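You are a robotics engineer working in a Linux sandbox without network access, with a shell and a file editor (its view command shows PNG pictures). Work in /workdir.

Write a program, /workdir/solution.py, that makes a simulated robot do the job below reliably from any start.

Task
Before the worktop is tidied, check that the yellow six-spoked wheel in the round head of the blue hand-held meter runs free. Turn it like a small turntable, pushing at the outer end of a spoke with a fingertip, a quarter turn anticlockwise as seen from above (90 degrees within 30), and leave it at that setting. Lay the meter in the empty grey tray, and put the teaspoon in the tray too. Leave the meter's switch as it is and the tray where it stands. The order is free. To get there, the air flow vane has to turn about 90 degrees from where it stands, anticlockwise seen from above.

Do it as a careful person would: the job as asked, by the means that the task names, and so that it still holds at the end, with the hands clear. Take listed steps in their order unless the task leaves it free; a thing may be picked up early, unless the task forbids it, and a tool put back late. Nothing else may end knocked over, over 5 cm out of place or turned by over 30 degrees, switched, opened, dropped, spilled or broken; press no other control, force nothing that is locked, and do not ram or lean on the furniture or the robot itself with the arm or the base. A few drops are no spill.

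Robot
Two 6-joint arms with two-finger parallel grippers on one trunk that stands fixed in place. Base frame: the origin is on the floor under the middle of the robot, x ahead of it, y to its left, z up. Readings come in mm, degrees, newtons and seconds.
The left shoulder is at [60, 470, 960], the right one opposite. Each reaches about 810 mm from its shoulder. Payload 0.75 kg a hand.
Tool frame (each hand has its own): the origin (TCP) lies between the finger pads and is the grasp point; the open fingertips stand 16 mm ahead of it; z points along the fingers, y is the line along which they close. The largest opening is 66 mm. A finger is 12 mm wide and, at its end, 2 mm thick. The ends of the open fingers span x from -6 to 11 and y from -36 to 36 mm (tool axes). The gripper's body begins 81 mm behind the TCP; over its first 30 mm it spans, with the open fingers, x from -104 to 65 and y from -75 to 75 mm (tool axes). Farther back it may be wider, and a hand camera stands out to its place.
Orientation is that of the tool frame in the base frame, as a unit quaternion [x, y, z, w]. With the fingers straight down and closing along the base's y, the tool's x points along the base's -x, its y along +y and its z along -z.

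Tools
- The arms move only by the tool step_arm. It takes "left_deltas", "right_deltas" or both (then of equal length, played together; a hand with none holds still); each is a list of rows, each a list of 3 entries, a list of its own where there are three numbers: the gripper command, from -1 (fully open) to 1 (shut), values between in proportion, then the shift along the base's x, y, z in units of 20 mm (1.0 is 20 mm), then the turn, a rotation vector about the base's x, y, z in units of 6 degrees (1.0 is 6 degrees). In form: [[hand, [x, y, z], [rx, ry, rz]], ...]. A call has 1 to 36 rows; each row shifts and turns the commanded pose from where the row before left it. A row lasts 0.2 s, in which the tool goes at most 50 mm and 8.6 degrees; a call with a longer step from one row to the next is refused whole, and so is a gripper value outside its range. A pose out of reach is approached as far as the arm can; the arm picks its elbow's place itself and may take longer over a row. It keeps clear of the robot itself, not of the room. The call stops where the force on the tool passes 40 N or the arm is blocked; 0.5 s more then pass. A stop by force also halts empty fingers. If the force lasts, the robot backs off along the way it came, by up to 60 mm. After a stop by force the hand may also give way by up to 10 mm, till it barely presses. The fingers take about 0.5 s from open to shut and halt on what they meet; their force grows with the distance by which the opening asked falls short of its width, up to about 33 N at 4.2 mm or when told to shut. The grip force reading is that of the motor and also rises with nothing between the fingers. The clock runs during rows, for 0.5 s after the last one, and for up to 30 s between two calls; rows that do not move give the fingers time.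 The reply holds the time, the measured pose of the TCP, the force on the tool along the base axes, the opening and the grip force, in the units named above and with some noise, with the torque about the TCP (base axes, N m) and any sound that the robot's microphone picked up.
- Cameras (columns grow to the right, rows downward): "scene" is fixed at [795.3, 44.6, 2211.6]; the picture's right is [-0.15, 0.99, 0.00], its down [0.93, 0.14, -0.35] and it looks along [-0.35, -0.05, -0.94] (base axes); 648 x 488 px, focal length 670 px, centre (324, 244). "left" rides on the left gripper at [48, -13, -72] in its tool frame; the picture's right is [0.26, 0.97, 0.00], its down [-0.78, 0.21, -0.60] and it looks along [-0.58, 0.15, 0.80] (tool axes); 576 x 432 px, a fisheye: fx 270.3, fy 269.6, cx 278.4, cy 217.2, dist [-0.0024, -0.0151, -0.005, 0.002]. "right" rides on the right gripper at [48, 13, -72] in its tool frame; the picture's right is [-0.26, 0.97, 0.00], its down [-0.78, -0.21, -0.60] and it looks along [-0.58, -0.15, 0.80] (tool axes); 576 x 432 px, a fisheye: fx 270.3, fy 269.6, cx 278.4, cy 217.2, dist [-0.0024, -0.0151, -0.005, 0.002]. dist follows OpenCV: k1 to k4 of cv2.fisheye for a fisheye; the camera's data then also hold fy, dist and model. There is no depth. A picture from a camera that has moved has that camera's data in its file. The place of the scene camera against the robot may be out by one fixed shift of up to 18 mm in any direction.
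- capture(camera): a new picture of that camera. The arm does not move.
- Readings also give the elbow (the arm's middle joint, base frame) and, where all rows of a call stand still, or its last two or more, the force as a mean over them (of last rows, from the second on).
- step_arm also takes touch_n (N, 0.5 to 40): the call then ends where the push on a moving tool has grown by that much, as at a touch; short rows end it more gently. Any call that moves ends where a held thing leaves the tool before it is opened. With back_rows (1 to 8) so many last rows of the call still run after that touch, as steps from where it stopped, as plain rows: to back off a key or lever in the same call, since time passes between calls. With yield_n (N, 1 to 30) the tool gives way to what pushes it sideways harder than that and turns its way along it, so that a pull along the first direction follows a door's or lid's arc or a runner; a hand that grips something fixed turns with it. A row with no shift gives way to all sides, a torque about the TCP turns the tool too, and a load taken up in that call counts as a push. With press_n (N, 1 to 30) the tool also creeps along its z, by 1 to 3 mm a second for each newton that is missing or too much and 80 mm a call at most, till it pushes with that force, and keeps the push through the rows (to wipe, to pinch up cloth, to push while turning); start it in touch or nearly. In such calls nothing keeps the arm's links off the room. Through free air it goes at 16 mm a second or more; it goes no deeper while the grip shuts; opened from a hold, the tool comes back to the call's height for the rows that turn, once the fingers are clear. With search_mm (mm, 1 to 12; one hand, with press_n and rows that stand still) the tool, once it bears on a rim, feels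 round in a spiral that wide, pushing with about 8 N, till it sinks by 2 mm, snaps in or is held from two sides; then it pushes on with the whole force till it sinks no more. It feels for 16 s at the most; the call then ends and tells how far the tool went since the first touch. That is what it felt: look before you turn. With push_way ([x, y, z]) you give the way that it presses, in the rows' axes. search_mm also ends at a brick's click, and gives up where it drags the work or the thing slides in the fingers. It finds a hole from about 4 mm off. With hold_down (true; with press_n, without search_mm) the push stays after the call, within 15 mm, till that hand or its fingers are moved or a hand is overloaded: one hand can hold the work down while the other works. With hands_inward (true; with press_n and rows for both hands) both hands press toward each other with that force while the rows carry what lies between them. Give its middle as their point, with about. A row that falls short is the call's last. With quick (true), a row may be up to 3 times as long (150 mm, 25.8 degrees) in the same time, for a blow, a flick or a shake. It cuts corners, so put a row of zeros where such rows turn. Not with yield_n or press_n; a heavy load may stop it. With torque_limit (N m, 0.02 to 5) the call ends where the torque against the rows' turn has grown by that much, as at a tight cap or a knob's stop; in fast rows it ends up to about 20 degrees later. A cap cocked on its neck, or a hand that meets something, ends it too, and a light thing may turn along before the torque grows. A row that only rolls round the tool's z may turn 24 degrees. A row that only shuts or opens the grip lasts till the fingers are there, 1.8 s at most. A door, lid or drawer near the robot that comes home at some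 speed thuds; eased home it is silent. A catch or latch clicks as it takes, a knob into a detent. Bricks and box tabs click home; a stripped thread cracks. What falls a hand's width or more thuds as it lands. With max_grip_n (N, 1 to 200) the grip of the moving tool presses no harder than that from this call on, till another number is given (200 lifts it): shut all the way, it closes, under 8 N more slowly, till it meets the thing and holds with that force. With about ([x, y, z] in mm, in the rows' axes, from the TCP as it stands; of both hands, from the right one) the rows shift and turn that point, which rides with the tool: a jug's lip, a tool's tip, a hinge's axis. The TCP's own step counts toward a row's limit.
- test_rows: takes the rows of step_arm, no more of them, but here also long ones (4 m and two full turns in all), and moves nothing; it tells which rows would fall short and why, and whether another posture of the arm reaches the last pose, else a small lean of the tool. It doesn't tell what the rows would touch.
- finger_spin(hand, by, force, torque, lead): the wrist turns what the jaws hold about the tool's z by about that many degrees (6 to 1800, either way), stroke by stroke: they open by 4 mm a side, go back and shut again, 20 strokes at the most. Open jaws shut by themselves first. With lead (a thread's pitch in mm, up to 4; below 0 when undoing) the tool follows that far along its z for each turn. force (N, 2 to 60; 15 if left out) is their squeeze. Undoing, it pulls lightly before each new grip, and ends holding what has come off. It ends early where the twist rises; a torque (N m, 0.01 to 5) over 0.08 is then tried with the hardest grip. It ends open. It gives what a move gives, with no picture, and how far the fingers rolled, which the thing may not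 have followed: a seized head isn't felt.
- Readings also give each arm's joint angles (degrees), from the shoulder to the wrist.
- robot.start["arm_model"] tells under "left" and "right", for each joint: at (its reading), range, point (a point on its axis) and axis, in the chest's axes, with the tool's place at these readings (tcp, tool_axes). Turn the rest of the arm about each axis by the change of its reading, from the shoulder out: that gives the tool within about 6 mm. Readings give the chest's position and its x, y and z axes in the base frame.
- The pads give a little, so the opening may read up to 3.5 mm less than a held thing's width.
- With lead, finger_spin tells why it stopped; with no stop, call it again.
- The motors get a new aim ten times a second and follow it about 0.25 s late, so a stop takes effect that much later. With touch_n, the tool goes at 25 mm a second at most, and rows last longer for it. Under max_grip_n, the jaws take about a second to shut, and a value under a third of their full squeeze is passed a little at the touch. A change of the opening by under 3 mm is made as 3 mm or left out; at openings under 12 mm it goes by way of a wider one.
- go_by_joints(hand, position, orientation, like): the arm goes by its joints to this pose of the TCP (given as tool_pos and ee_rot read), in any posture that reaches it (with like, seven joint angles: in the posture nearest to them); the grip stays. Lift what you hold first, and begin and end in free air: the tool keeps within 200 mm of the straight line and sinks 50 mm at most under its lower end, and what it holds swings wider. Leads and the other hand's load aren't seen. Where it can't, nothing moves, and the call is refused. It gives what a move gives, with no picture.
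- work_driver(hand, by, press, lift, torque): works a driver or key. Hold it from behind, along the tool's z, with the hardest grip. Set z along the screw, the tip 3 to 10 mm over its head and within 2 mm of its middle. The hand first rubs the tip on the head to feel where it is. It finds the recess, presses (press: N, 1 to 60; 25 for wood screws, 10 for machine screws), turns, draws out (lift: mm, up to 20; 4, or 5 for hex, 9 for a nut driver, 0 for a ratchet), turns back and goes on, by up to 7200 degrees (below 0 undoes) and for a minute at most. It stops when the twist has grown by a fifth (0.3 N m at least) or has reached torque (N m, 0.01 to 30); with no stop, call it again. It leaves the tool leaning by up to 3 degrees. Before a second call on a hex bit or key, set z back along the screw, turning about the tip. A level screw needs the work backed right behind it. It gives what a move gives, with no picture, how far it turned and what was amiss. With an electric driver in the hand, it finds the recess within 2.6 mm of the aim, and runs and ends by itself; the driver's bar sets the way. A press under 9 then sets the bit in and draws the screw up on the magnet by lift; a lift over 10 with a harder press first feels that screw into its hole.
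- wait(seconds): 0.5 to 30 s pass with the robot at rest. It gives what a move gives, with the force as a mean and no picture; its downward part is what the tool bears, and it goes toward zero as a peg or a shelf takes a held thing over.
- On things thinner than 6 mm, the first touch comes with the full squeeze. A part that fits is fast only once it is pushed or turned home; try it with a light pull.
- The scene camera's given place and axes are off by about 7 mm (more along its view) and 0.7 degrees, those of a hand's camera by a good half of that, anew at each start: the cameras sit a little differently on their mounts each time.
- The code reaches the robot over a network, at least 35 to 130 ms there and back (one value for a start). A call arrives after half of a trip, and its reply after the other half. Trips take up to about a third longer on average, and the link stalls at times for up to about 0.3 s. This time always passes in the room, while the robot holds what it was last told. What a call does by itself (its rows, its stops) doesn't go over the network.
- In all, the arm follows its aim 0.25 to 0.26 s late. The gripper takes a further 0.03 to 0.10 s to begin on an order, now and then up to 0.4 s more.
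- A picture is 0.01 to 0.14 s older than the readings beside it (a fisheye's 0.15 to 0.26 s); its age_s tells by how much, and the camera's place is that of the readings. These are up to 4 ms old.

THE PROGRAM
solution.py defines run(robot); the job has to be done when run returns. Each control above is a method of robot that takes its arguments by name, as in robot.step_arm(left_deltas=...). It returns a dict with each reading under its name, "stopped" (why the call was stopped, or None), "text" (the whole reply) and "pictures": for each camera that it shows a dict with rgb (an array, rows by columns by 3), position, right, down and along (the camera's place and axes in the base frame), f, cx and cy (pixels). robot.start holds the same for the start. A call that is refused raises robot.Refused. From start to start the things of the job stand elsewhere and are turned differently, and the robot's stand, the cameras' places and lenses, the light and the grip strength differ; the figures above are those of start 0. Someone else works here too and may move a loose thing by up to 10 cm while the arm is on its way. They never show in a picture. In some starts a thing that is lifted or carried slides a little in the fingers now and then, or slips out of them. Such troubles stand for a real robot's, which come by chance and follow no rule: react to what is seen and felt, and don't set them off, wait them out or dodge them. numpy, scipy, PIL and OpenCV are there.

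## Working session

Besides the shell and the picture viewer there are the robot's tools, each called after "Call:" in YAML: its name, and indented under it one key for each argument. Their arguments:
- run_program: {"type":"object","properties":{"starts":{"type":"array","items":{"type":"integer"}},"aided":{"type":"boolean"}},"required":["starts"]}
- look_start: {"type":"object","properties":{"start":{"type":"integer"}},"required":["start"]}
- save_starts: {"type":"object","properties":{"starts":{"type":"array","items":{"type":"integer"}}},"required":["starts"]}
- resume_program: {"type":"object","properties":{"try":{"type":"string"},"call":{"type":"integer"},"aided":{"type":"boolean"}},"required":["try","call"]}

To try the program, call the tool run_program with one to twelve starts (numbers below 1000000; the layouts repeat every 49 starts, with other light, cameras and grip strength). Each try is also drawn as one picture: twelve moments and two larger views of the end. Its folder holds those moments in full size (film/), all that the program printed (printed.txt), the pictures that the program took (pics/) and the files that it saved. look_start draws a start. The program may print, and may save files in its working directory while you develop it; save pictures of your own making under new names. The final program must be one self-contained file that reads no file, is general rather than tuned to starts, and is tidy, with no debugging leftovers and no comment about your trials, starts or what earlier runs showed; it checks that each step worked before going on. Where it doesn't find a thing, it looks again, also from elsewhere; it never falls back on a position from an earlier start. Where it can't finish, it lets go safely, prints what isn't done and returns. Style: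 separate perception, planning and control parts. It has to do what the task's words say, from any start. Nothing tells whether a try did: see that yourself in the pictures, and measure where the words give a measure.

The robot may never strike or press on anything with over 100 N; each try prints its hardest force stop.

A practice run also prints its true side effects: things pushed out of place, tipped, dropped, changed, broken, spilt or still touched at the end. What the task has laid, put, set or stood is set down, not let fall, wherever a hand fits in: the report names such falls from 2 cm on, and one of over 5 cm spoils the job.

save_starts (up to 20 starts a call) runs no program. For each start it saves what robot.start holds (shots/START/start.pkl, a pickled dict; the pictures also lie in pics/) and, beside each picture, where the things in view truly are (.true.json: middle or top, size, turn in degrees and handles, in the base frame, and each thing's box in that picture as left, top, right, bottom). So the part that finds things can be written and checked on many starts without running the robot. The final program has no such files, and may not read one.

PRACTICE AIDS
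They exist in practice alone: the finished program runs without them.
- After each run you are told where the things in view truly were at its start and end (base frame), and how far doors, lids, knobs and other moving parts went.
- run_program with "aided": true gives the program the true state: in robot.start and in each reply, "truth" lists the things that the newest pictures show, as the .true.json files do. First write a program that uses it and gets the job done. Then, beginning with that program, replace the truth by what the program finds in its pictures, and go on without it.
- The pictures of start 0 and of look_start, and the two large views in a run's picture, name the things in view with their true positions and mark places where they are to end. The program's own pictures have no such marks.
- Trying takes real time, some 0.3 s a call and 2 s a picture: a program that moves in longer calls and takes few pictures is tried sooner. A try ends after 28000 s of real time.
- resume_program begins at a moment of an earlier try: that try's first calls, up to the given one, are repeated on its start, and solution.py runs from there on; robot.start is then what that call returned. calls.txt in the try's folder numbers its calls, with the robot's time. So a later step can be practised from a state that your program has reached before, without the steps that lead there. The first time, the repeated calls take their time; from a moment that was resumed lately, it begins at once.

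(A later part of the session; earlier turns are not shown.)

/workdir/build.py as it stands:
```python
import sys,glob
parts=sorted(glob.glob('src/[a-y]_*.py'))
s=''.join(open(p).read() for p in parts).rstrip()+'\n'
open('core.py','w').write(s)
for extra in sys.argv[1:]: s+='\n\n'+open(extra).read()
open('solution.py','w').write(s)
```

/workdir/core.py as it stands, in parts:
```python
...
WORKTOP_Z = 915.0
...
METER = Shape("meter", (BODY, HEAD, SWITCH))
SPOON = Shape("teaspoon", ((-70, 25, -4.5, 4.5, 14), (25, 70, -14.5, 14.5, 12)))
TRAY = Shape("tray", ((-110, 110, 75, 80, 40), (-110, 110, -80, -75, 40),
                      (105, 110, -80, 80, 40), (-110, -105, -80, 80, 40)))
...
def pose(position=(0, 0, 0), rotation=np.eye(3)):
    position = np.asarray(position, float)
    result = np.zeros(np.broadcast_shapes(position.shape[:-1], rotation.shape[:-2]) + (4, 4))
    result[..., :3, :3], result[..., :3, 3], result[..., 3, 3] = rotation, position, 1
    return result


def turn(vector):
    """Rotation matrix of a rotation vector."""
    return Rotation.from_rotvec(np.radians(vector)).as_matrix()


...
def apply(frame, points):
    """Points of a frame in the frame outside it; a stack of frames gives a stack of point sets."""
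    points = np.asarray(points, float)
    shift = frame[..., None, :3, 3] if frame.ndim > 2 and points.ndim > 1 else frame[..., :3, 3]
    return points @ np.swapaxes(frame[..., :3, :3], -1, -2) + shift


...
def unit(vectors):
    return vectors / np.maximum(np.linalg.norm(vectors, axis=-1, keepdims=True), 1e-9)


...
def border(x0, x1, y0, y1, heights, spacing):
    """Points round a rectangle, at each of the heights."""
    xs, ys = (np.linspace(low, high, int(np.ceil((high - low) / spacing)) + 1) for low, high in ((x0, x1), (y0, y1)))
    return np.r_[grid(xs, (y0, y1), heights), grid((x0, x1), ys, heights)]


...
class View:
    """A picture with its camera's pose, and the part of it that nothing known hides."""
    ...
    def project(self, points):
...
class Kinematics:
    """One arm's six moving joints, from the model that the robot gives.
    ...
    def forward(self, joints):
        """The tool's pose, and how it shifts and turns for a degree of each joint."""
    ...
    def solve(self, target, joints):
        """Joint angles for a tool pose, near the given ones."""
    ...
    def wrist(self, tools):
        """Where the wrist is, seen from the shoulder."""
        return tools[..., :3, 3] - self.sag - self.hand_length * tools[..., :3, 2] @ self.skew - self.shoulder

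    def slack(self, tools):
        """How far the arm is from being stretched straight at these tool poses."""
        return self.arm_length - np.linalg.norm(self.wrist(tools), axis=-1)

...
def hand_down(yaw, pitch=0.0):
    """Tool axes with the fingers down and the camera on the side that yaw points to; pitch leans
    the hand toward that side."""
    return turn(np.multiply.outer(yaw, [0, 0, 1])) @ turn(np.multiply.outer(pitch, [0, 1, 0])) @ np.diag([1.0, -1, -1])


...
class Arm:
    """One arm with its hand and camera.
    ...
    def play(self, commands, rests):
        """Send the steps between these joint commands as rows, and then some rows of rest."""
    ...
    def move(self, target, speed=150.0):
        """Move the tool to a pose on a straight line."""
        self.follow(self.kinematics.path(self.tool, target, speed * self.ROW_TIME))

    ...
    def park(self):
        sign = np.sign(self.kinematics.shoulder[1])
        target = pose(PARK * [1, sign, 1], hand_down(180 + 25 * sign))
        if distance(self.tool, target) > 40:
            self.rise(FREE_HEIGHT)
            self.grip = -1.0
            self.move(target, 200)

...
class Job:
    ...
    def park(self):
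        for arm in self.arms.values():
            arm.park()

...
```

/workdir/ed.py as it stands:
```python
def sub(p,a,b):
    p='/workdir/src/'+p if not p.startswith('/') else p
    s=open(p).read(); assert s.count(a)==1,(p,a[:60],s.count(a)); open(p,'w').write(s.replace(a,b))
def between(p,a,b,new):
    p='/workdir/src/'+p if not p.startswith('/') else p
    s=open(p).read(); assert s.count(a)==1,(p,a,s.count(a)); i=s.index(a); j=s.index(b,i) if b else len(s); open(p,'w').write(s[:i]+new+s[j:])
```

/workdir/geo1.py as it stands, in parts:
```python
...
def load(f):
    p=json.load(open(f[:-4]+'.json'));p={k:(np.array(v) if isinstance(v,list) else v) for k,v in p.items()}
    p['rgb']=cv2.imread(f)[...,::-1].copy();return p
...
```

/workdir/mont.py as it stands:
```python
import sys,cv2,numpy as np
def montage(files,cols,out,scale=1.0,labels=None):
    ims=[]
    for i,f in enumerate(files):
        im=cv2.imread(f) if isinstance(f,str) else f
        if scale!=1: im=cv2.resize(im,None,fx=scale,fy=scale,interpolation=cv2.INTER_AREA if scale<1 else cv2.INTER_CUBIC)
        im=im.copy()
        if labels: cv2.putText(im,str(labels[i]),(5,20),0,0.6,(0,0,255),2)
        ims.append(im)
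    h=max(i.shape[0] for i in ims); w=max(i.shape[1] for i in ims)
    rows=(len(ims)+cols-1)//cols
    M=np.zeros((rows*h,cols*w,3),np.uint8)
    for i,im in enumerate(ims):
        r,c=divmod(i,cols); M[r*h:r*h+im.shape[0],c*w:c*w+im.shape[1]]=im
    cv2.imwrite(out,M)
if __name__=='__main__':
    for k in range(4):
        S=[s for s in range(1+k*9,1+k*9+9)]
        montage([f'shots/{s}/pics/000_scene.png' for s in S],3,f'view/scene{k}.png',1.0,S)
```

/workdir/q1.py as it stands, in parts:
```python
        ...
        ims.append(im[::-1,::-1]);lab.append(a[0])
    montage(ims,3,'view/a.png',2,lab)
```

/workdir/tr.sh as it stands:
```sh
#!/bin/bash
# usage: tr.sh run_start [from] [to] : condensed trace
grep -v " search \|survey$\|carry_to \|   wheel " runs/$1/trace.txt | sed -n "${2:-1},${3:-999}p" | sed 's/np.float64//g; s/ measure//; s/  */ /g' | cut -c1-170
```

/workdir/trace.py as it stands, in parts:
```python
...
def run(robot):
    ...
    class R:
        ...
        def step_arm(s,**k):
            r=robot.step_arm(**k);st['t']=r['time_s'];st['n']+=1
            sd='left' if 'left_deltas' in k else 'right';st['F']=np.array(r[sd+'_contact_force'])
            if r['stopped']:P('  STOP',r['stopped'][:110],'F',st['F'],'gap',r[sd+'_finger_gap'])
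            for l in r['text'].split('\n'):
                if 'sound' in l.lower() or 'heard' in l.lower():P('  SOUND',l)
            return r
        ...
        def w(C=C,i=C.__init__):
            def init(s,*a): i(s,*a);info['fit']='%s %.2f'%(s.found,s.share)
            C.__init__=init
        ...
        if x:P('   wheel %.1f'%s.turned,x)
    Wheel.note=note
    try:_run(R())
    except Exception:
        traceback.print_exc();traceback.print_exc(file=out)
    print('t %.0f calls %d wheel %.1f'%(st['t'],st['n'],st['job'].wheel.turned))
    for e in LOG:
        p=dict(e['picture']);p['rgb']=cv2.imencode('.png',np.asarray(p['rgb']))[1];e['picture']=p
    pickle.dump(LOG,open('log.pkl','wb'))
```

```bash
cd /workdir && python - <<'E'
from ed import *
sub('/workdir/trace.py',"st['F']=np.array(r[sd+'_contact_force'])","st['F']=np.array(r[sd+'_contact_force'])\n            MOV.append(dict(n=st['n'],side=sd,rows=k[sd+'_deltas'],stopped=r['stopped'],**{a:r[sd+'_'+a] for a in ('tool_pos','ee_rot','contact_force','wrist_torque','finger_gap','joint angles')}))")
sub('/workdir/trace.py',"LOG=[];","LOG=[];MOV=[];")
sub('/workdir/trace.py',"    pickle.dump(LOG,","    pickle.dump(({k:v for k,v in robot.start.items() if k!='pictures'},MOV),open('mov.pkl','wb'))\n    pickle.dump(LOG,")
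E
python build.py trace.py
cat > lp.py <<'E'
import pickle,cv2,numpy as np,sys
from mont import montage
from core import *
SH={'meter':METER,'tray':TRAY,'teaspoon':SPOON}
def entries(run):
    L=pickle.load(open(f'runs/{run}/log.pkl','rb'))
    for e in L: e['picture']['rgb']=cv2.imdecode(e['picture']['rgb'],1)
    return L
def view_of(e):
    v=View(e['picture'],e['camera']);v.free=np.unpackbits(e['free'])[:432*576].reshape(432,576).copy();return v
def draw(e,pose_=None):
    v=view_of(e);im=e['picture']['rgb'][...,::-1].copy()
    cs,_=cv2.findContours(v.free,cv2.RETR_LIST,cv2.CHAIN_APPROX_NONE);cv2.drawContours(im,cs,-1,(0,0,255),1)
    sh=SH[e['shape']]
    for F,c in ((e['guess'],(0,255,255)),(e['pose'] if pose_ is None else pose_,(0,255,0))):
        if F is None: continue
        for b in sh.boxes:
            for p in v.project(apply(F,border(*b[:4],[b[4] if sh is not SPOON else 6],6))):cv2.circle(im,tuple(int(x) for x in p),1,c,-1)
    return im
if __name__=='__main__':
    ims=[];lab=[];C={}
    for a in sys.argv[1:]:
        run,ns=a.split(':');L=C.setdefault(run,None) or entries(run);C[run]=L
        for n in ns.split(','):
            sh={'m':'meter','t':'tray','s':'teaspoon'}[n[0]]
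            e=[e for e in L if e['n']==int(n[1:]) and e['shape']==sh][-1];ims.append(draw(e));lab.append(run[9:]+' '+n)
    montage(ims,2 if len(ims)<=4 else 3,'view/m.png',1 if len(ims)<=4 else 0.85,lab)
E
./tr.sh 014_start8 | grep -B4 -m1 "TROUBLE the meter was lost"; ./tr.sh 014_start8 | grep -B3 -m1 "TROUBLE the teaspoon was lost";./tr.sh 014_start8 | grep -B3 -m1 "TROUBLE the hand met";  ./tr.sh 014_start25 | grep -B4  "TROUBLE the teaspoon was lost" | head -12
```

```text
 65.1 #46 check_tray left
 70.5 #48 tray 30 0.55 [46 16 13 14] 0.83 [475.8 -79.4 912.4] y91 t1.4 TRUE [484. -71. 935.] 96 t0
 70.5 #48 pick left meter 
 74.9 #50 meter 30 0.09 [32 17 8 4] 0.33 NONE TRUE [386. 169. 929.] -158 t0 w90.1
 74.9 #50 TROUBLE the meter was lost from sight
229.3 #139 pick right teaspoon 
232.7 #141 teaspoon 30 0.93 [ 452.3 -291.7 915. ] y168 t0.0 TRUE [ 452. -290. 922.] 161 t0
236.6 #144 teaspoon 6 0.02 NONE TRUE [ 386. -251. 922.] 161 t5
236.6 #144 TROUBLE the teaspoon was lost from sight
189.5 #112 tray 6 [ 0 12 0 11] 0.70 NONE TRUE [484. -71. 935.] 96 t0
189.5 #112 set_down right 
193.2 #115 lower True [30.3 28.9 28.7 31.7]
193.2 #115 TROUBLE the hand met something too soon
490.3 #333 teaspoon 30 1.0 [ 590.2 -230.8 915. ] y-110 t0.0 TRUE [ 577. -228. 922.] -112 t0
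490.3 #333 plan_carry right 0.15 hold [-13.3 -0. 18. ] y0 p20 place [ 405. -400. 915.] y80 t0.0 rel [-470.4 -132.7 0. ] y18 t0.0
490.3 #333 pick right teaspoon 
495.8 #335 teaspoon 30 0.31 NONE TRUE [ 577. -228. 922.] -112 t0
495.8 #335 TROUBLE the teaspoon was lost from sight
--
506.8 #339 teaspoon 30 1.0 [ 589.9 -231. 915. ] y-110 t0.0 TRUE [ 577. -228. 922.] -112 t0
506.8 #339 plan_carry right 0.15 hold [-13.3 -0. 18. ] y0 p20 place [ 405. -400. 915.] y80 t0.0 rel [-471.4 -129.2 0. ] y18 t0.0
506.8 #339 pick right teaspoon 
512.2 #341 teaspoon 30 0.32 NONE TRUE [ 577. -228. 922.] -112 t0
512.2 #341 TROUBLE the teaspoon was lost from sight
--
```

Call:
run_program:
  starts: [6,13]
  aided: true

```text
start 6: the program ran to its end; ended at 194 s after 137 calls; force stops 0; side effects: none; picture: runs/015_start6/film.png
truly, at the start (base frame, mm): air flow vane middle [369.0, 209.0, 925.0], turned to -0.0 degrees (shut 0.0, open 360.0); air flow meter middle [405.0, 159.0, 929.0], turned 36.0 degrees; door kit tray top [398.0, -118.0, 918.0], turned 106.0 degrees; teaspoon middle [385.0, -345.0, 922.0], turned 106.0 degrees; door kit tray middle [398.0, -118.0, 935.0], turned 106.0 degrees; air flow meter switch middle [441.0, 111.0, 956.0], turned to -0.0 degrees (shut 0.0, open 50.0); second wood screw middle [650.0, 60.0, 973.0], slid to -0.0 (shut 0.0, open 20.0); first wood screw middle [650.0, 160.0, 973.0], slid to -0.0 (shut 0.0, open 20.0); oak knob middle [605.0, 260.0, 929.0], turned -90.0 degrees; fixing rail middle [650.0, 60.0, 938.0], turned -90.0 degrees; third wood screw middle [650.0, -40.0, 953.0], slid to 20.5 (shut 0.0, open 20.0); first panel cam middle [635.0, -270.0, 933.0], turned to 0.0 degrees (shut 0.0, open 180.0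)
truly, at the end (base frame, mm): air flow vane middle [349.0, -77.0, 929.0], turned to 93.8 degrees (shut 0.0, open 360.0); air flow meter middle [366.0, -136.0, 933.0], turned 16.0 degrees; door kit tray top [390.0, -118.0, 918.0], turned 108.0 degrees; teaspoon middle [423.0, -96.0, 926.0], turned 107.0 degrees; air flow meter switch middle [383.0, -193.0, 960.0], turned to -0.0 degrees (shut 0.0, open 50.0); moisture meter switch middle [647.0, -626.0, 956.0], turned to -0.0 degrees (shut 0.0, open 50.0)
truly, parts that move: air flow vane turns from 0 (shut) to 360 (open) degrees: -0 at the start, -0 to 93.8 on the way, 93.8 at the end; air flow meter switch turns from 0 (shut) to 50 (open) degrees: -0 at the start, -0 to -0 on the way, -0 at the end; second wood screw slides from 0 (shut) to 20 (open) mm: -0 at the start, -0 to -0 on the way, -0 at the end; first wood screw slides from 0 (shut) to 20 (open) mm: -0 at the start, -0 to -0 on the way, -0 at the end; third wood screw slides from 0 (shut) to 20 (open) mm: 20.5 at the start, 20.5 to 20.5 on the way, 20.5 at the end; first panel cam turns from 0 (shut) to 180 (open) degrees: 0 at the start, 0 to 0 on the way, 0 at the end; moisture meter switch turns from 0 (shut) to 50 (open) degrees: -0 at the start, -0 to -0 on the way, -0 at the end; driver battery release key turns from 0 (shut) to 14 (open) degrees: -0 at the start, -0 to -0 on the way, -0 at the end
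t 193 calls 137 wheel 93.5

start 13: the program ran to its end; ended at 524 s after 336 calls; force stops 0; side effects: none; picture: runs/015_start13/film.png
truly, at the start (base frame, mm): air flow vane middle [427.0, 201.0, 925.0], turned to -0.0 degrees (shut 0.0, open 360.0); air flow meter middle [419.0, 140.0, 929.0], turned -7.0 degrees; door kit tray top [396.0, -104.0, 918.0], turned 77.0 degrees; teaspoon middle [375.0, -331.0, 922.0], turned 59.0 degrees; door kit tray middle [396.0, -104.0, 935.0], turned 77.0 degrees; air flow meter switch middle [412.0, 81.0, 956.0], turned to -0.0 degrees (shut 0.0, open 50.0); cabinet leg middle [630.0, 580.0, 955.0], turned -90.0 degrees; screw carton middle [650.0, 700.0, 942.0], turned -82.0 degrees; third wood screw middle [650.0, -40.0, 953.0], slid to 20.5 (shut 0.0, open 20.0); first panel cam middle [635.0, -270.0, 933.0], turned to 0.0 degrees (shut 0.0, open 180.0); battery pack middle [658.0, 421.0, 951.0], turned -85.0 degrees; second wood screw middle [650.0, 60.0, 973.0], slid to -0.0 (shut 0.0, open 20.0)
truly, at the end (base frame, mm): air flow vane middle [403.0, -46.0, 929.0], turned to 73.9 degrees (shut 0.0, open 360.0); air flow meter middle [379.0, -102.0, 933.0], turned -23.0 degrees; door kit tray top [392.0, -104.0, 918.0], turned 77.0 degrees; teaspoon middle [432.0, -138.0, 926.0], turned -102.0 degrees; cabinet leg middle [630.0, 580.0, 955.0], turned -90.0 degrees; moisture meter switch middle [647.0, -626.0, 956.0], turned to -0.0 degrees (shut 0.0, open 50.0)
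truly, parts that move: air flow vane turns from 0 (shut) to 360 (open) degrees: -0 at the start, -0 to 73.9 on the way, 73.9 at the end; air flow meter switch turns from 0 (shut) to 50 (open) degrees: -0 at the start, -0 to -0 on the way, -0 at the end; third wood screw slides from 0 (shut) to 20 (open) mm: 20.5 at the start, 20.5 to 20.5 on the way, 20.5 at the end; first panel cam turns from 0 (shut) to 180 (open) degrees: 0 at the start, 0 to 0 on the way, 0 at the end; second wood screw slides from 0 (shut) to 20 (open) mm: -0 at the start, -0 to -0 on the way, -0 at the end; moisture meter switch turns from 0 (shut) to 50 (open) degrees: -0 at the start, -0 to -0 on the way, -0 at the end; first wood screw slides from 0 (shut) to 20 (open) mm: -0 at the start, -0 to -0 on the way, -0 at the end; driver battery release key turns from 0 (shut) to 14 (open) degrees: -0 at the start, -0 to -0 on the way, -0 at the end
Trouble: the hand met something too soon.
Trouble: the hand met something too soon.
Trouble: the hand met something too soon.
Trouble: the teaspoon is not where it seemed to be.
Trouble: the teaspoon is not where it seemed to be.
Trouble: no arm can take the teaspoon there.
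Trouble: no arm can take the teaspoon there.
Trouble: the teaspoon is not where it seemed to be.
Not done: the teaspoon is not in the tray.
t 524 calls 336 wheel 73.7
```

```bash
cd /workdir && python lp.py 014_start8:m50,s144 014_start25:s335 014_start12:m328 && cat > jl.py <<'E'
import pickle,numpy as np,sys
from core import *
np.set_printoptions(precision=2,suppress=True,linewidth=220)
def load(run):
    st,M=pickle.load(open(f'runs/{run}/mov.pkl','rb'));out=[]
    for side in ('left','right'):
        k=Kinematics(st,side);cmd=pose(st[side+'_tool_pos'],Rotation.from_quat(st[side+'_ee_rot']).as_matrix())
        q=k.solve(cmd,np.array(st[side+'_joint angles'])[k.moving]);qc=q.copy()
        for m in M:
            if m['side']!=side: continue
            path=[qc]
            for g,s,r in m['rows']:
                cmd=pose(cmd[:3,3]+20*np.array(s),turn(6*np.array(r))@cmd[:3,:3])
            rd=pose(m['tool_pos'],Rotation.from_quat(m['ee_rot']).as_matrix());ja=np.array(m['joint angles'])[k.moving]
            q1=k.solve(rd,ja)
            if m['stopped']:cmd=rd
            qc1=k.solve(cmd,q1);J=k.forward(q1)[1]
            tau=J[:3].T@np.array(m['contact_force'])*180/np.pi/1000+J[3:].T@np.array(m['wrist_torque'])
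            out.append(dict(n=m['n'],side=side,dq=q1-q,dc=qc1-qc,off=qc1-q1,tau=tau,gap=m['finger_gap'],slack=k.slack(rd),cs=k.slack(cmd),rows=len(m['rows']),q=q1,err=(cmd-rd)[:3,3],ja=ja));q,qc=q1,qc1
    return out
if __name__=='__main__':
    a,b=int(sys.argv[2]),int(sys.argv[3])
    for e in load(sys.argv[1]):
        if a<=e['n']<=b:print(e['n'],e['side'][0],'g%2.0f s%3.0f r%2d'%(e['gap'],e['slack'],e['rows']),'dq',e['dq'][:5],'off',e['off'],'tau',e['tau'][:3].round(1))
E
./tr.sh 015_start13 | grep -v "meter 6\|meter 30\|meter 4\|meter 3 " | sed -n 1,18p; python jl.py 015_start13 64 92
```

```text
 15.0 #7 turn_wheel
 21.0 #9 plan_stroke Stroke(side='left', finger=1, pitch=(22.0), start=(-54.95935400600456), end=(43.097225649753696))
 61.8 #46 stow meter
 67.8 #48 plan_carry left 0.26 hold [16.8 0. 21.6] y180 p-27 place [ 379. -102.8 918. ] y70 t0.0 rel [ 0. 18. 3.] y-8 t0.0
 67.8 #48 check_tray left
 74.2 #50 tray 30 0.57 [24 22 15 24] 0.83 [ 392.5 -112.3 918.1] y77 t1.8 TRUE [ 396. -104. 935.] 77 t0
 74.2 #50 pick left meter 
 95.3 #64 lower False [34.3 29.6 24.7 19.8 14.4 10.1 4.5 -0.7]
 97.3 #66 check_hold gap 54.4 hold [16.7 -0.4 19.8] y179 p-27.5 thing [418.5 137.1 914.6] y85 t0.3 slack 155
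 99.5 #68 meter 12 0.56 [37 7 26 31] 0.53 NONE TRUE [419. 141. 977.] 84 t1 w73.9
 99.5 #68 check_hold gap 54.4 hold [16.7 -0.4 19.8] y179 p-27.5 thing [418.7 137.8 963. ] y85 t1.1 slack 134
103.7 #70 check_hold gap 54.4 hold [16.8 -0.4 19.7] y179 p-27.7 thing [ 385.3 -113.8 974.2] y69 t19.3 slack 34
103.7 #70 tray 6 [ 6 15 2 11] 0.87 [ 393.2 -111.7 917.2] y78 t1.4 TRUE [ 396. -104. 935.] 77 t0
105.2 #72 check_hold gap 54.4 hold [16.8 -0.4 19.7] y179 p-27.7 thing [ 382.6 -111.8 962.7] y70 t18.1 slack 36
105.2 #72 tray 6 [17 15 0 12] 0.90 [ 395.1 -110.2 914.9] y78 t0.2 TRUE [ 396. -104. 935.] 77 t0
106.6 #74 check_hold gap 54.4 hold [16.8 -0.4 19.7] y179 p-27.7 thing [ 382.3 -110.5 970.3] y70 t18.2 slack 37
106.6 #74 tray 6 [ 9 15 0 12] 0.88 [ 395.5 -110. 914.7] y78 t0.2 TRUE [ 396. -104. 935.] 77 t0
106.6 #74 set_down left 
64 l g66 s155 r 3 dq [-0.07  0.38  0.54  0.55 -0.61] off [-0.45  0.09  1.4   1.93 -2.08 -2.39] tau [ 0.  -2.7 -2.3]
65 l g54 s155 r 6 dq [-0.16  0.11  0.05  0.51  0.03] off [-0.29 -0.02  1.35  1.41 -2.12 -1.86] tau [-0.3 -3.9 -3.7]
67 l g54 s134 r 7 dq [ 0.06 -2.55 -6.19 -3.03  8.19] off [-0.32 -2.62  0.88  1.62 -2.28 -1.69] tau [0.5 5.2 3.9]
69 l g54 s 34 r14 dq [ 24.43  24.84 -39.1   -9.88  -8.27] off [-0.09 -1.37  2.24  1.71 -3.6  -1.85] tau [1.1 2.9 6.2]
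71 l g54 s 36 r 3 dq [-0.19  0.05  1.43  1.31 -0.3 ] off [-0.5  -3.98  2.98  1.95 -3.32 -1.68] tau [-1.8  0.1 -6.2]
73 l g54 s 37 r 3 dq [-0.23 -0.8   0.3   0.71  0.13] off [-0.56 -3.99  2.82  1.7  -2.84 -1.9 ] tau [-1.6 -0.2 -6. ]
75 l g54 s 38 r 4 dq [-0.12 -0.03  0.39 -0.01  0.13] off [-0.38 -1.57  1.76  1.36 -2.58 -1.47] tau [ 0.3  0.6 -0.1]
76 l g54 s 37 r 4 dq [-0.08  0.15 -0.37 -0.06  0.78] off [-0.31 -0.96  1.71  1.18 -2.82 -1.52] tau [1.  1.6 4.3]
77 l g54 s 34 r 2 dq [ 0.02  0.08 -1.51 -0.56  1.56] off [-0.33 -1.08  1.76  1.36 -2.98 -1.41] tau [2.3 4.9 8.6]
78 l g54 s128 r14 dq [-24.82 -24.27  37.13  10.18   7.91] off [-0.43 -2.81  1.95  1.84 -2.52 -1.81] tau [-1.6  0.6 -4.9]
79 l g54 s134 r 4 dq [-0.05 -0.03  1.76  0.58 -1.54] off [-0.34 -0.71  1.57  1.7  -2.36 -1.81] tau [-0.3 -1.4 -3. ]
80 l g54 s136 r 4 dq [-0.01  0.08  0.78  0.29 -0.87] off [-0.32 -0.45  1.69  1.75 -2.54 -2.12] tau [-0.5 -1.8 -2.8]
81 l g54 s140 r 4 dq [ 0.01 -0.09  0.97  0.37 -1.16] off [-0.33 -0.01  1.44  1.67 -2.26 -1.99] tau [-0.2 -2.2 -2.6]
82 l g54 s142 r 3 dq [-0.03  0.29  0.71  0.32 -0.69] off [-0.28  0.08  1.24  1.55 -2.2  -1.91] tau [ 0.4 -2.5 -2.5]
83 l g54 s143 r 3 dq [-0.02  0.42  0.41  0.13 -0.71] off [-0.07  0.08  1.26  1.59 -2.11 -1.76] tau [-0.5 -2.4 -2.4]
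84 l g54 s145 r 3 dq [ 0.18  0.57  0.3   0.01 -0.53] off [-0.14 -0.07  1.39  1.75 -2.17 -1.94] tau [-0.2 -2.3 -2.1]
85 l g54 s146 r 3 dq [ 0.1   0.27  0.56  0.17 -0.62] off [-0.09  0.02  1.29  1.83 -2.17 -1.93] tau [-0.4 -2.3 -2.2]
86 l g54 s148 r 3 dq [ 0.01  0.38  0.52  0.34 -0.87] off [-0.13  0.12  1.12  1.79 -1.92 -1.79] tau [-0.9 -2.3 -2.3]
87 l g54 s150 r 4 dq [-0.    0.69  0.54  0.33 -0.56] off [-0.15 -0.05  1.32  1.9  -2.39 -2.  ] tau [-0.5 -1.9 -2. ]
88 l g54 s151 r 3 dq [ 0.02  0.47  0.37  0.27 -0.72] off [-0.19 -0.11  1.56  2.02 -2.58 -2.19] tau [-0.1 -2.1 -2. ]
89 l g54 s153 r 3 dq [ 0.01  0.1   0.43  0.42 -0.75] off [-0.2   0.12  1.65  1.94 -2.59 -2.35] tau [-0.3 -3.  -2.5]
90 l g54 s153 r 3 dq [ 0.02  0.12  0.09  0.47 -0.58] off [-0.22  0.4   2.08  1.79 -2.76 -2.3 ] tau [-1.  -5.6 -4.7]
91 l g54 s155 r 3 dq [-0.13 -0.05  0.42  0.97 -0.69] off [-0.09  0.83  2.15  1.02 -2.68 -2.18] tau [-2.  -9.2 -8.7]
92 l g54 s154 r 2 dq [ 0.   -0.01 -0.05 -0.1   0.14] off [-0.09  0.15  1.48  0.53 -1.67 -1.29] tau [-0.1 -3.2 -2.4]
```

View /workdir/view/m.png

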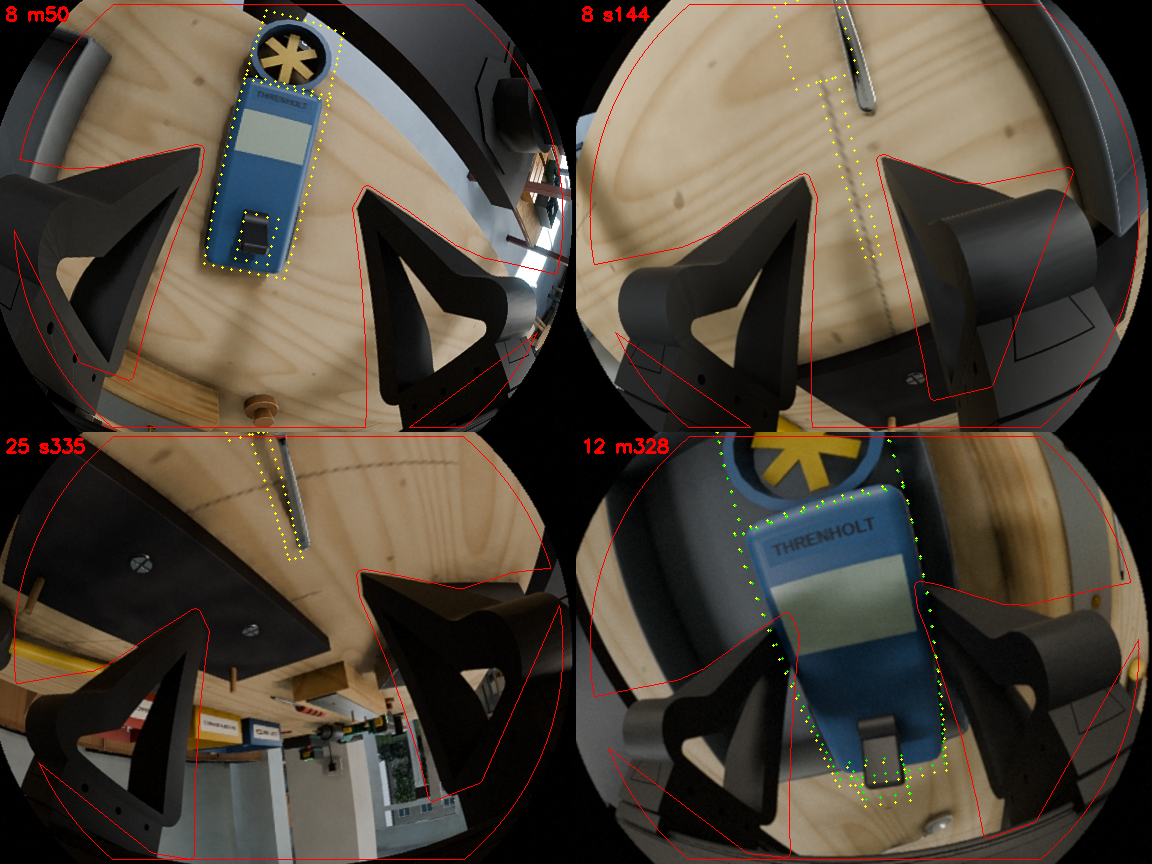

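```bash
cd /workdir && cat > jp.py <<'E'
from jl import *
import cv2
runs=sys.argv[1:];W,H=330,240
img=np.full((H*len(runs)*2,W*4,3),255,np.uint8)
for r,run in enumerate(runs):
    st,_=pickle.load(open(f'runs/{run}/mov.pkl','rb'));E=load(run)
    for si,side in enumerate(('left','right')):
        k=Kinematics(st,side)
        for ji,j in enumerate((1,2,0,4)):
            ox,oy=ji*W,(r*2+si)*H;cv2.rectangle(img,(ox,oy),(ox+W-1,oy+H-1),(0,0,0));cv2.putText(img,f'{run[9:]} {side} j{j}',(ox+5,oy+15),0,0.5,(0,0,0))
            for v in range(-4,5):cv2.line(img,(ox,int(oy+H/2-v*28)),(ox+W,int(oy+H/2-v*28)),(200,200,200) if v else (90,90,90))
            for e in E:
                if e['side']!=side or abs(e['dq'][j])<0.35:continue
                t=k.forward(e['q'])[0];reach=np.linalg.norm(k.wrist(t)[:2])
                p=(int(ox+(reach-100)/500*W),int(oy+H/2-e['off'][j]*28))
                cv2.circle(img,p,3,(0,0,255) if e['dq'][j]>0 else (255,0,0),-1 if 50<e['gap']<58 else 1)
cv2.imwrite('view/a.png',img)
E
python jp.py 015_start6 015_start13
```

```text
(no output)
```

View /workdir/view/a.png

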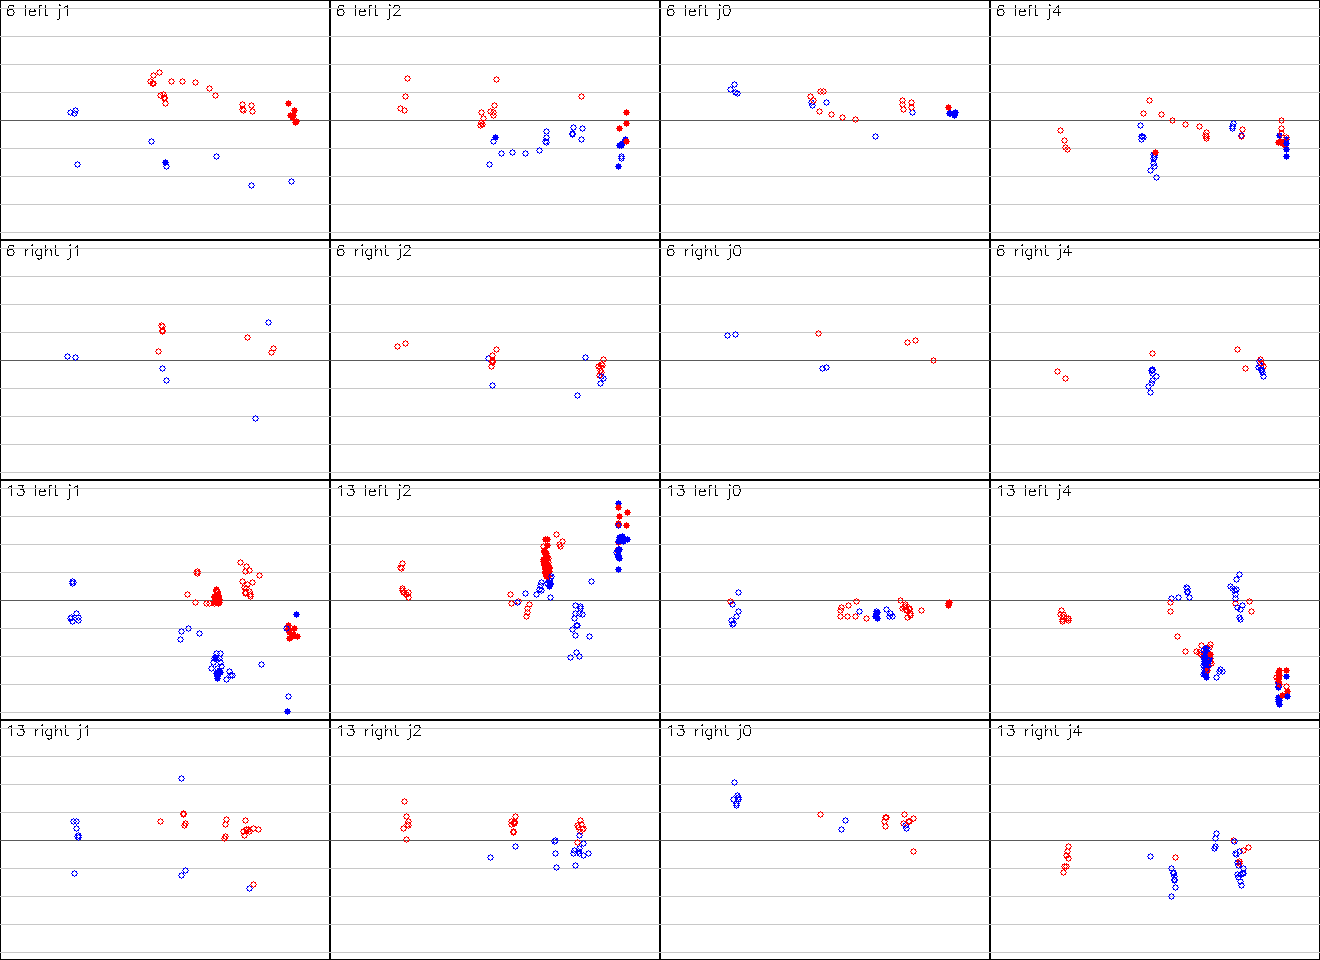

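```bash
cd /workdir && cat > x6.py <<'E'
def run(robot):
    np.set_printoptions(precision=2,suppress=True,linewidth=200)
    arms={s:Arm(robot,s) for s in('left','right')}
    for side,arm in arms.items():
        for a in arms.values():a.park()
        k=arm.kinematics;out=unit((np.array([430,0,0])-k.shoulder)*[1,1,0]);yaw=np.degrees(np.arctan2(-out[1],-out[0]))
        for reach in (280,400,490):
            arm.move(pose(k.shoulder*[1,1,0]+(reach+68)*out+[0,0,WORKTOP_Z+130],hand_down(yaw,20)))
            c=arm.joints.copy();w=[];d=np.array([2,2.5,3,2,2,2.])
            for s,rests in ((1,1),(-2,1),(2,1),(-2,4),(2,4)):
                q=arm.joints.copy();arm.play([c+d*s*f for f in np.linspace(0,1,5)],rests);c=c+d*s
                w.append((d*s-(arm.joints-q))*np.sign(s)/2)
            print(side[0],reach,(w[1]+w[2])/2,((w[3]+w[4])/2)[:3])
E
python build.py x6.py
```

```text
(no output)
```

Call:
run_program:
  starts: [13,25,7]
  aided: true

```text
start 13: the program ran to its end; ended at 81 s after 40 calls; force stops 0; side effects: none; picture: runs/016_start13/film.png
truly, at the start (base frame, mm): air flow vane middle [427.0, 201.0, 925.0], turned to -0.0 degrees (shut 0.0, open 360.0); air flow meter middle [419.0, 140.0, 929.0], turned -7.0 degrees; door kit tray top [396.0, -104.0, 918.0], turned 77.0 degrees; teaspoon middle [375.0, -331.0, 922.0], turned 59.0 degrees; door kit tray middle [396.0, -104.0, 935.0], turned 77.0 degrees; air flow meter switch middle [412.0, 81.0, 956.0], turned to -0.0 degrees (shut 0.0, open 50.0); cabinet leg middle [630.0, 580.0, 955.0], turned -90.0 degrees; screw carton middle [650.0, 700.0, 942.0], turned -82.0 degrees; third wood screw middle [650.0, -40.0, 953.0], slid to 20.5 (shut 0.0, open 20.0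); first panel cam middle [635.0, -270.0, 933.0], turned to 0.0 degrees (shut 0.0, open 180.0); battery pack middle [658.0, 421.0, 951.0], turned -85.0 degrees; second wood screw middle [650.0, 60.0, 973.0], slid to -0.0 (shut 0.0, open 20.0)
truly, at the end (base frame, mm): air flow vane middle [427.0, 201.0, 925.0], turned to -0.0 degrees (shut 0.0, open 360.0); air flow meter middle [419.0, 140.0, 929.0], turned -7.0 degrees; door kit tray top [396.0, -104.0, 918.0], turned 77.0 degrees; teaspoon middle [375.0, -331.0, 922.0], turned 59.0 degrees; door kit tray middle [396.0, -104.0, 935.0], turned 77.0 degrees; air flow meter switch middle [412.0, 81.0, 956.0], turned to -0.0 degrees (shut 0.0, open 50.0); third wood screw middle [650.0, -40.0, 953.0], slid to 20.5 (shut 0.0, open 20.0); second wood screw middle [650.0, 60.0, 973.0], slid to -0.0 (shut 0.0, open 20.0); fixing rail middle [650.0, 60.0, 938.0], turned -90.0 degrees; first wood screw middle [650.0, 160.0, 973.0], slid to -0.0 (shut 0.0, open 20.0); first panel cam middle [635.0, -270.0, 933.0], turned to 0.0 degrees (shut 0.0, open 180.0); oak knob middle [605.0, 260.0, 929.0], turned -90.0 degrees; first standing dowel middle [710.0, -210.0, 946.0], slid to 0.0 (shut 0.0, open 11.0); cross screwdriver middle [750.0, 40.0, 929.0], turned -87.0 degrees; cabinet leg middle [630.0, 580.0, 955.0], turned -90.0 degrees; drawer side panel middle [670.0, -330.0, 924.0], turned -90.0 degrees
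truly, parts that move: air flow vane turns from 0 (shut) to 360 (open) degrees: -0 at the start, -0 to -0 on the way, -0 at the end; air flow meter switch turns from 0 (shut) to 50 (open) degrees: -0 at the start, -0 to -0 on the way, -0 at the end; third wood screw slides from 0 (shut) to 20 (open) mm: 20.5 at the start, 20.5 to 20.5 on the way, 20.5 at the end; first panel cam turns from 0 (shut) to 180 (open) degrees: 0 at the start, 0 to 0 on the way, 0 at the end; second wood screw slides from 0 (shut) to 20 (open) mm: -0 at the start, -0 to -0 on the way, -0 at the end; moisture meter switch turns from 0 (shut) to 50 (open) degrees: -0 at the start, -0 to -0 on the way, -0 at the end; first wood screw slides from 0 (shut) to 20 (open) mm: -0 at the start, -0 to -0 on the way, -0 at the end; first standing dowel slides from 0 (shut) to 11 (open) mm: 0 at the start, 0 to 0 on the way, 0 at the end
l 280 [0.1  0.92 0.38 0.09 0.21 0.18] [-0.01  0.93  0.46]
l 400 [0.15 1.22 0.31 0.31 0.21 0.07] [0.09 1.2  0.33]
l 490 [0.04 1.5  0.04 0.34 0.24 0.07] [ 0.09  1.52 -0.25]
r 280 [0.09 0.79 0.38 0.31 0.22 0.11] [0.14 0.69 0.26]
r 400 [0.16 1.13 0.37 0.18 0.1  0.16] [-0.02  1.11  0.13]
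r 490 [0.13 1.31 0.14 0.24 0.27 0.05] [0.03 1.1  0.38]

start 25: the program ran to its end; ended at 82 s after 40 calls; force stops 0; side effects: none; picture: runs/016_start25/film.png
truly, at the start (base frame, mm): air flow vane middle [574.0, 316.0, 925.0], turned to -0.0 degrees (shut 0.0, open 360.0); air flow meter middle [514.0, 328.0, 929.0], turned -102.0 degrees; door kit tray top [509.0, 83.0, 918.0], turned -120.0 degrees; teaspoon middle [577.0, -228.0, 922.0], turned -112.0 degrees; door kit tray middle [509.0, 83.0, 935.0], turned -120.0 degrees; first panel cam middle [685.0, -120.0, 933.0], turned to 0.0 degrees (shut 0.0, open 180.0); cabinet leg middle [680.0, 730.0, 955.0], turned -90.0 degrees
truly, at the end (base frame, mm): air flow vane middle [574.0, 316.0, 925.0], turned to -0.0 degrees (shut 0.0, open 360.0); air flow meter middle [514.0, 328.0, 929.0], turned -102.0 degrees; door kit tray top [509.0, 83.0, 918.0], turned -120.0 degrees; teaspoon middle [577.0, -228.0, 922.0], turned -112.0 degrees; door kit tray middle [509.0, 83.0, 935.0], turned -120.0 degrees; first panel cam middle [685.0, -120.0, 933.0], turned to 0.0 degrees (shut 0.0, open 180.0); air flow meter switch middle [455.0, 341.0, 956.0], turned to -0.0 degrees (shut 0.0, open 50.0); second panel cam middle [685.0, -240.0, 933.0], turned to 0.0 degrees (shut 0.0, open 180.0); drawer side panel middle [720.0, -180.0, 924.0], turned -90.0 degrees; first standing dowel middle [760.0, -60.0, 946.0], slid to 0.0 (shut 0.0, open 11.0); second wood screw middle [700.0, 210.0, 973.0], slid to -0.0 (shut 0.0, open 20.0); fixing rail middle [700.0, 210.0, 938.0], turned -90.0 degrees
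truly, parts that move: air flow vane turns from 0 (shut) to 360 (open) degrees: -0 at the start, -0 to -0 on the way, -0 at the end; first panel cam turns from 0 (shut) to 180 (open) degrees: 0 at the start, 0 to 0 on the way, 0 at the end; air flow meter switch turns from 0 (shut) to 50 (open) degrees: -0 at the start, -0 to -0 on the way, -0 at the end; first wood screw slides from 0 (shut) to 20 (open) mm: -0 at the start, -0 to -0 on the way, -0 at the end; first standing dowel slides from 0 (shut) to 11 (open) mm: 0 at the start, 0 to 0 on the way, 0 at the end; second panel cam turns from 0 (shut) to 180 (open) degrees: 0 at the start, 0 to 0 on the way, 0 at the end; second standing dowel slides from 0 (shut) to 11 (open) mm: 0 at the start, 0 to 0 on the way, 0 at the end; second wood screw slides from 0 (shut) to 20 (open) mm: -0 at the start, -0 to -0 on the way, -0 at the end
l 280 [0.2  1.   0.42 0.16 0.26 0.26] [0.14 0.8  0.64]
l 400 [0.23 1.25 0.17 0.03 0.35 0.15] [0.08 1.13 0.2 ]
l 490 [ 0.12  1.48  0.1   0.32  0.44 -0.07] [ 0.13  1.48 -0.18]
r 280 [0.08 0.91 0.45 0.21 0.14 0.17] [0.13 0.94 0.31]
r 400 [ 0.1   1.08  0.35  0.1   0.17 -0.04] [0.06 1.06 0.5 ]
r 490 [ 0.14  1.29  0.01  0.23  0.18 -0.04] [0.07 1.39 0.07]

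start 7: the program ran to its end; ended at 84 s after 40 calls; force stops 0; side effects: none; picture: runs/016_start7/film.png
truly, at the start (base frame, mm): air flow vane middle [513.0, 240.0, 925.0], turned to -0.0 degrees (shut 0.0, open 360.0); air flow meter middle [453.0, 231.0, 929.0], turned -82.0 degrees; door kit tray top [475.0, -104.0, 918.0], turned -91.0 degrees; teaspoon middle [398.0, -342.0, 922.0], turned -63.0 degrees; air flow meter switch middle [393.0, 222.0, 956.0], turned to -0.0 degrees (shut 0.0, open 50.0); door kit tray middle [475.0, -104.0, 935.0], turned -91.0 degrees; oak knob middle [605.0, 260.0, 929.0], turned -90.0 degrees; first wood screw middle [650.0, 160.0, 973.0], slid to -0.0 (shut 0.0, open 20.0); second wood screw middle [650.0, 60.0, 973.0], slid to -0.0 (shut 0.0, open 20.0); fixing rail middle [650.0, 60.0, 938.0], turned -90.0 degrees; third wood screw middle [650.0, -40.0, 953.0], slid to 20.5 (shut 0.0, open 20.0); driver battery release key middle [661.0, 363.0, 951.0], turned to -0.0 degrees (shut 0.0, open 14.0)
truly, at the end (base frame, mm): air flow vane middle [513.0, 240.0, 925.0], turned to -0.0 degrees (shut 0.0, open 360.0); air flow meter middle [453.0, 231.0, 929.0], turned -82.0 degrees; door kit tray top [475.0, -104.0, 918.0], turned -91.0 degrees; teaspoon middle [398.0, -342.0, 922.0], turned -63.0 degrees; door kit tray middle [475.0, -104.0, 935.0], turned -91.0 degrees; air flow meter switch middle [393.0, 222.0, 956.0], turned to -0.0 degrees (shut 0.0, open 50.0); third wood screw middle [650.0, -40.0, 953.0], slid to 20.5 (shut 0.0, open 20.0); second wood screw middle [650.0, 60.0, 973.0], slid to -0.0 (shut 0.0, open 20.0); fixing rail middle [650.0, 60.0, 938.0], turned -90.0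 degrees; first wood screw middle [650.0, 160.0, 973.0], slid to -0.0 (shut 0.0, open 20.0); first panel cam middle [635.0, -270.0, 933.0], turned to 0.0 degrees (shut 0.0, open 180.0); oak knob middle [605.0, 260.0, 929.0], turned -90.0 degrees; cross screwdriver middle [750.0, 40.0, 929.0], turned -87.0 degrees; drawer side panel middle [670.0, -330.0, 924.0], turned -90.0 degrees; cabinet leg middle [630.0, 580.0, 955.0], turned -90.0 degrees
truly, parts that move: air flow vane turns from 0 (shut) to 360 (open) degrees: -0 at the start, -0 to -0 on the way, -0 at the end; air flow meter switch turns from 0 (shut) to 50 (open) degrees: -0 at the start, -0 to -0 on the way, -0 at the end; first wood screw slides from 0 (shut) to 20 (open) mm: -0 at the start, -0 to -0 on the way, -0 at the end; second wood screw slides from 0 (shut) to 20 (open) mm: -0 at the start, -0 to -0 on the way, -0 at the end; third wood screw slides from 0 (shut) to 20 (open) mm: 20.5 at the start, 20.5 to 20.5 on the way, 20.5 at the end; driver battery release key turns from 0 (shut) to 14 (open) degrees: -0 at the start, -0 to -0 on the way, -0 at the end; first standing dowel slides from 0 (shut) to 11 (open) mm: 0 at the start, 0 to 0 on the way, 0 at the end; first panel cam turns from 0 (shut) to 180 (open) degrees: 0 at the start, 0 to 0 on the way, 0 at the end
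l 280 [ 0.07  0.79  0.65  0.35 -0.14  0.07] [0.07 0.86 0.45]
l 400 [0.15 1.04 0.41 0.27 0.09 0.04] [0.11 1.1  0.16]
l 490 [ 0.2   1.35 -0.12  0.2   0.23  0.09] [0.09 1.34 0.03]
r 280 [ 0.31  0.95  0.32 -0.02  0.2   0.39] [0.27 0.87 0.33]
r 400 [0.17 1.16 0.22 0.05 0.26 0.2 ] [0.12 1.1  0.27]
r 490 [ 0.15  1.29  0.23  0.14  0.22 -0.02] [ 0.14  1.48 -0.18]
```

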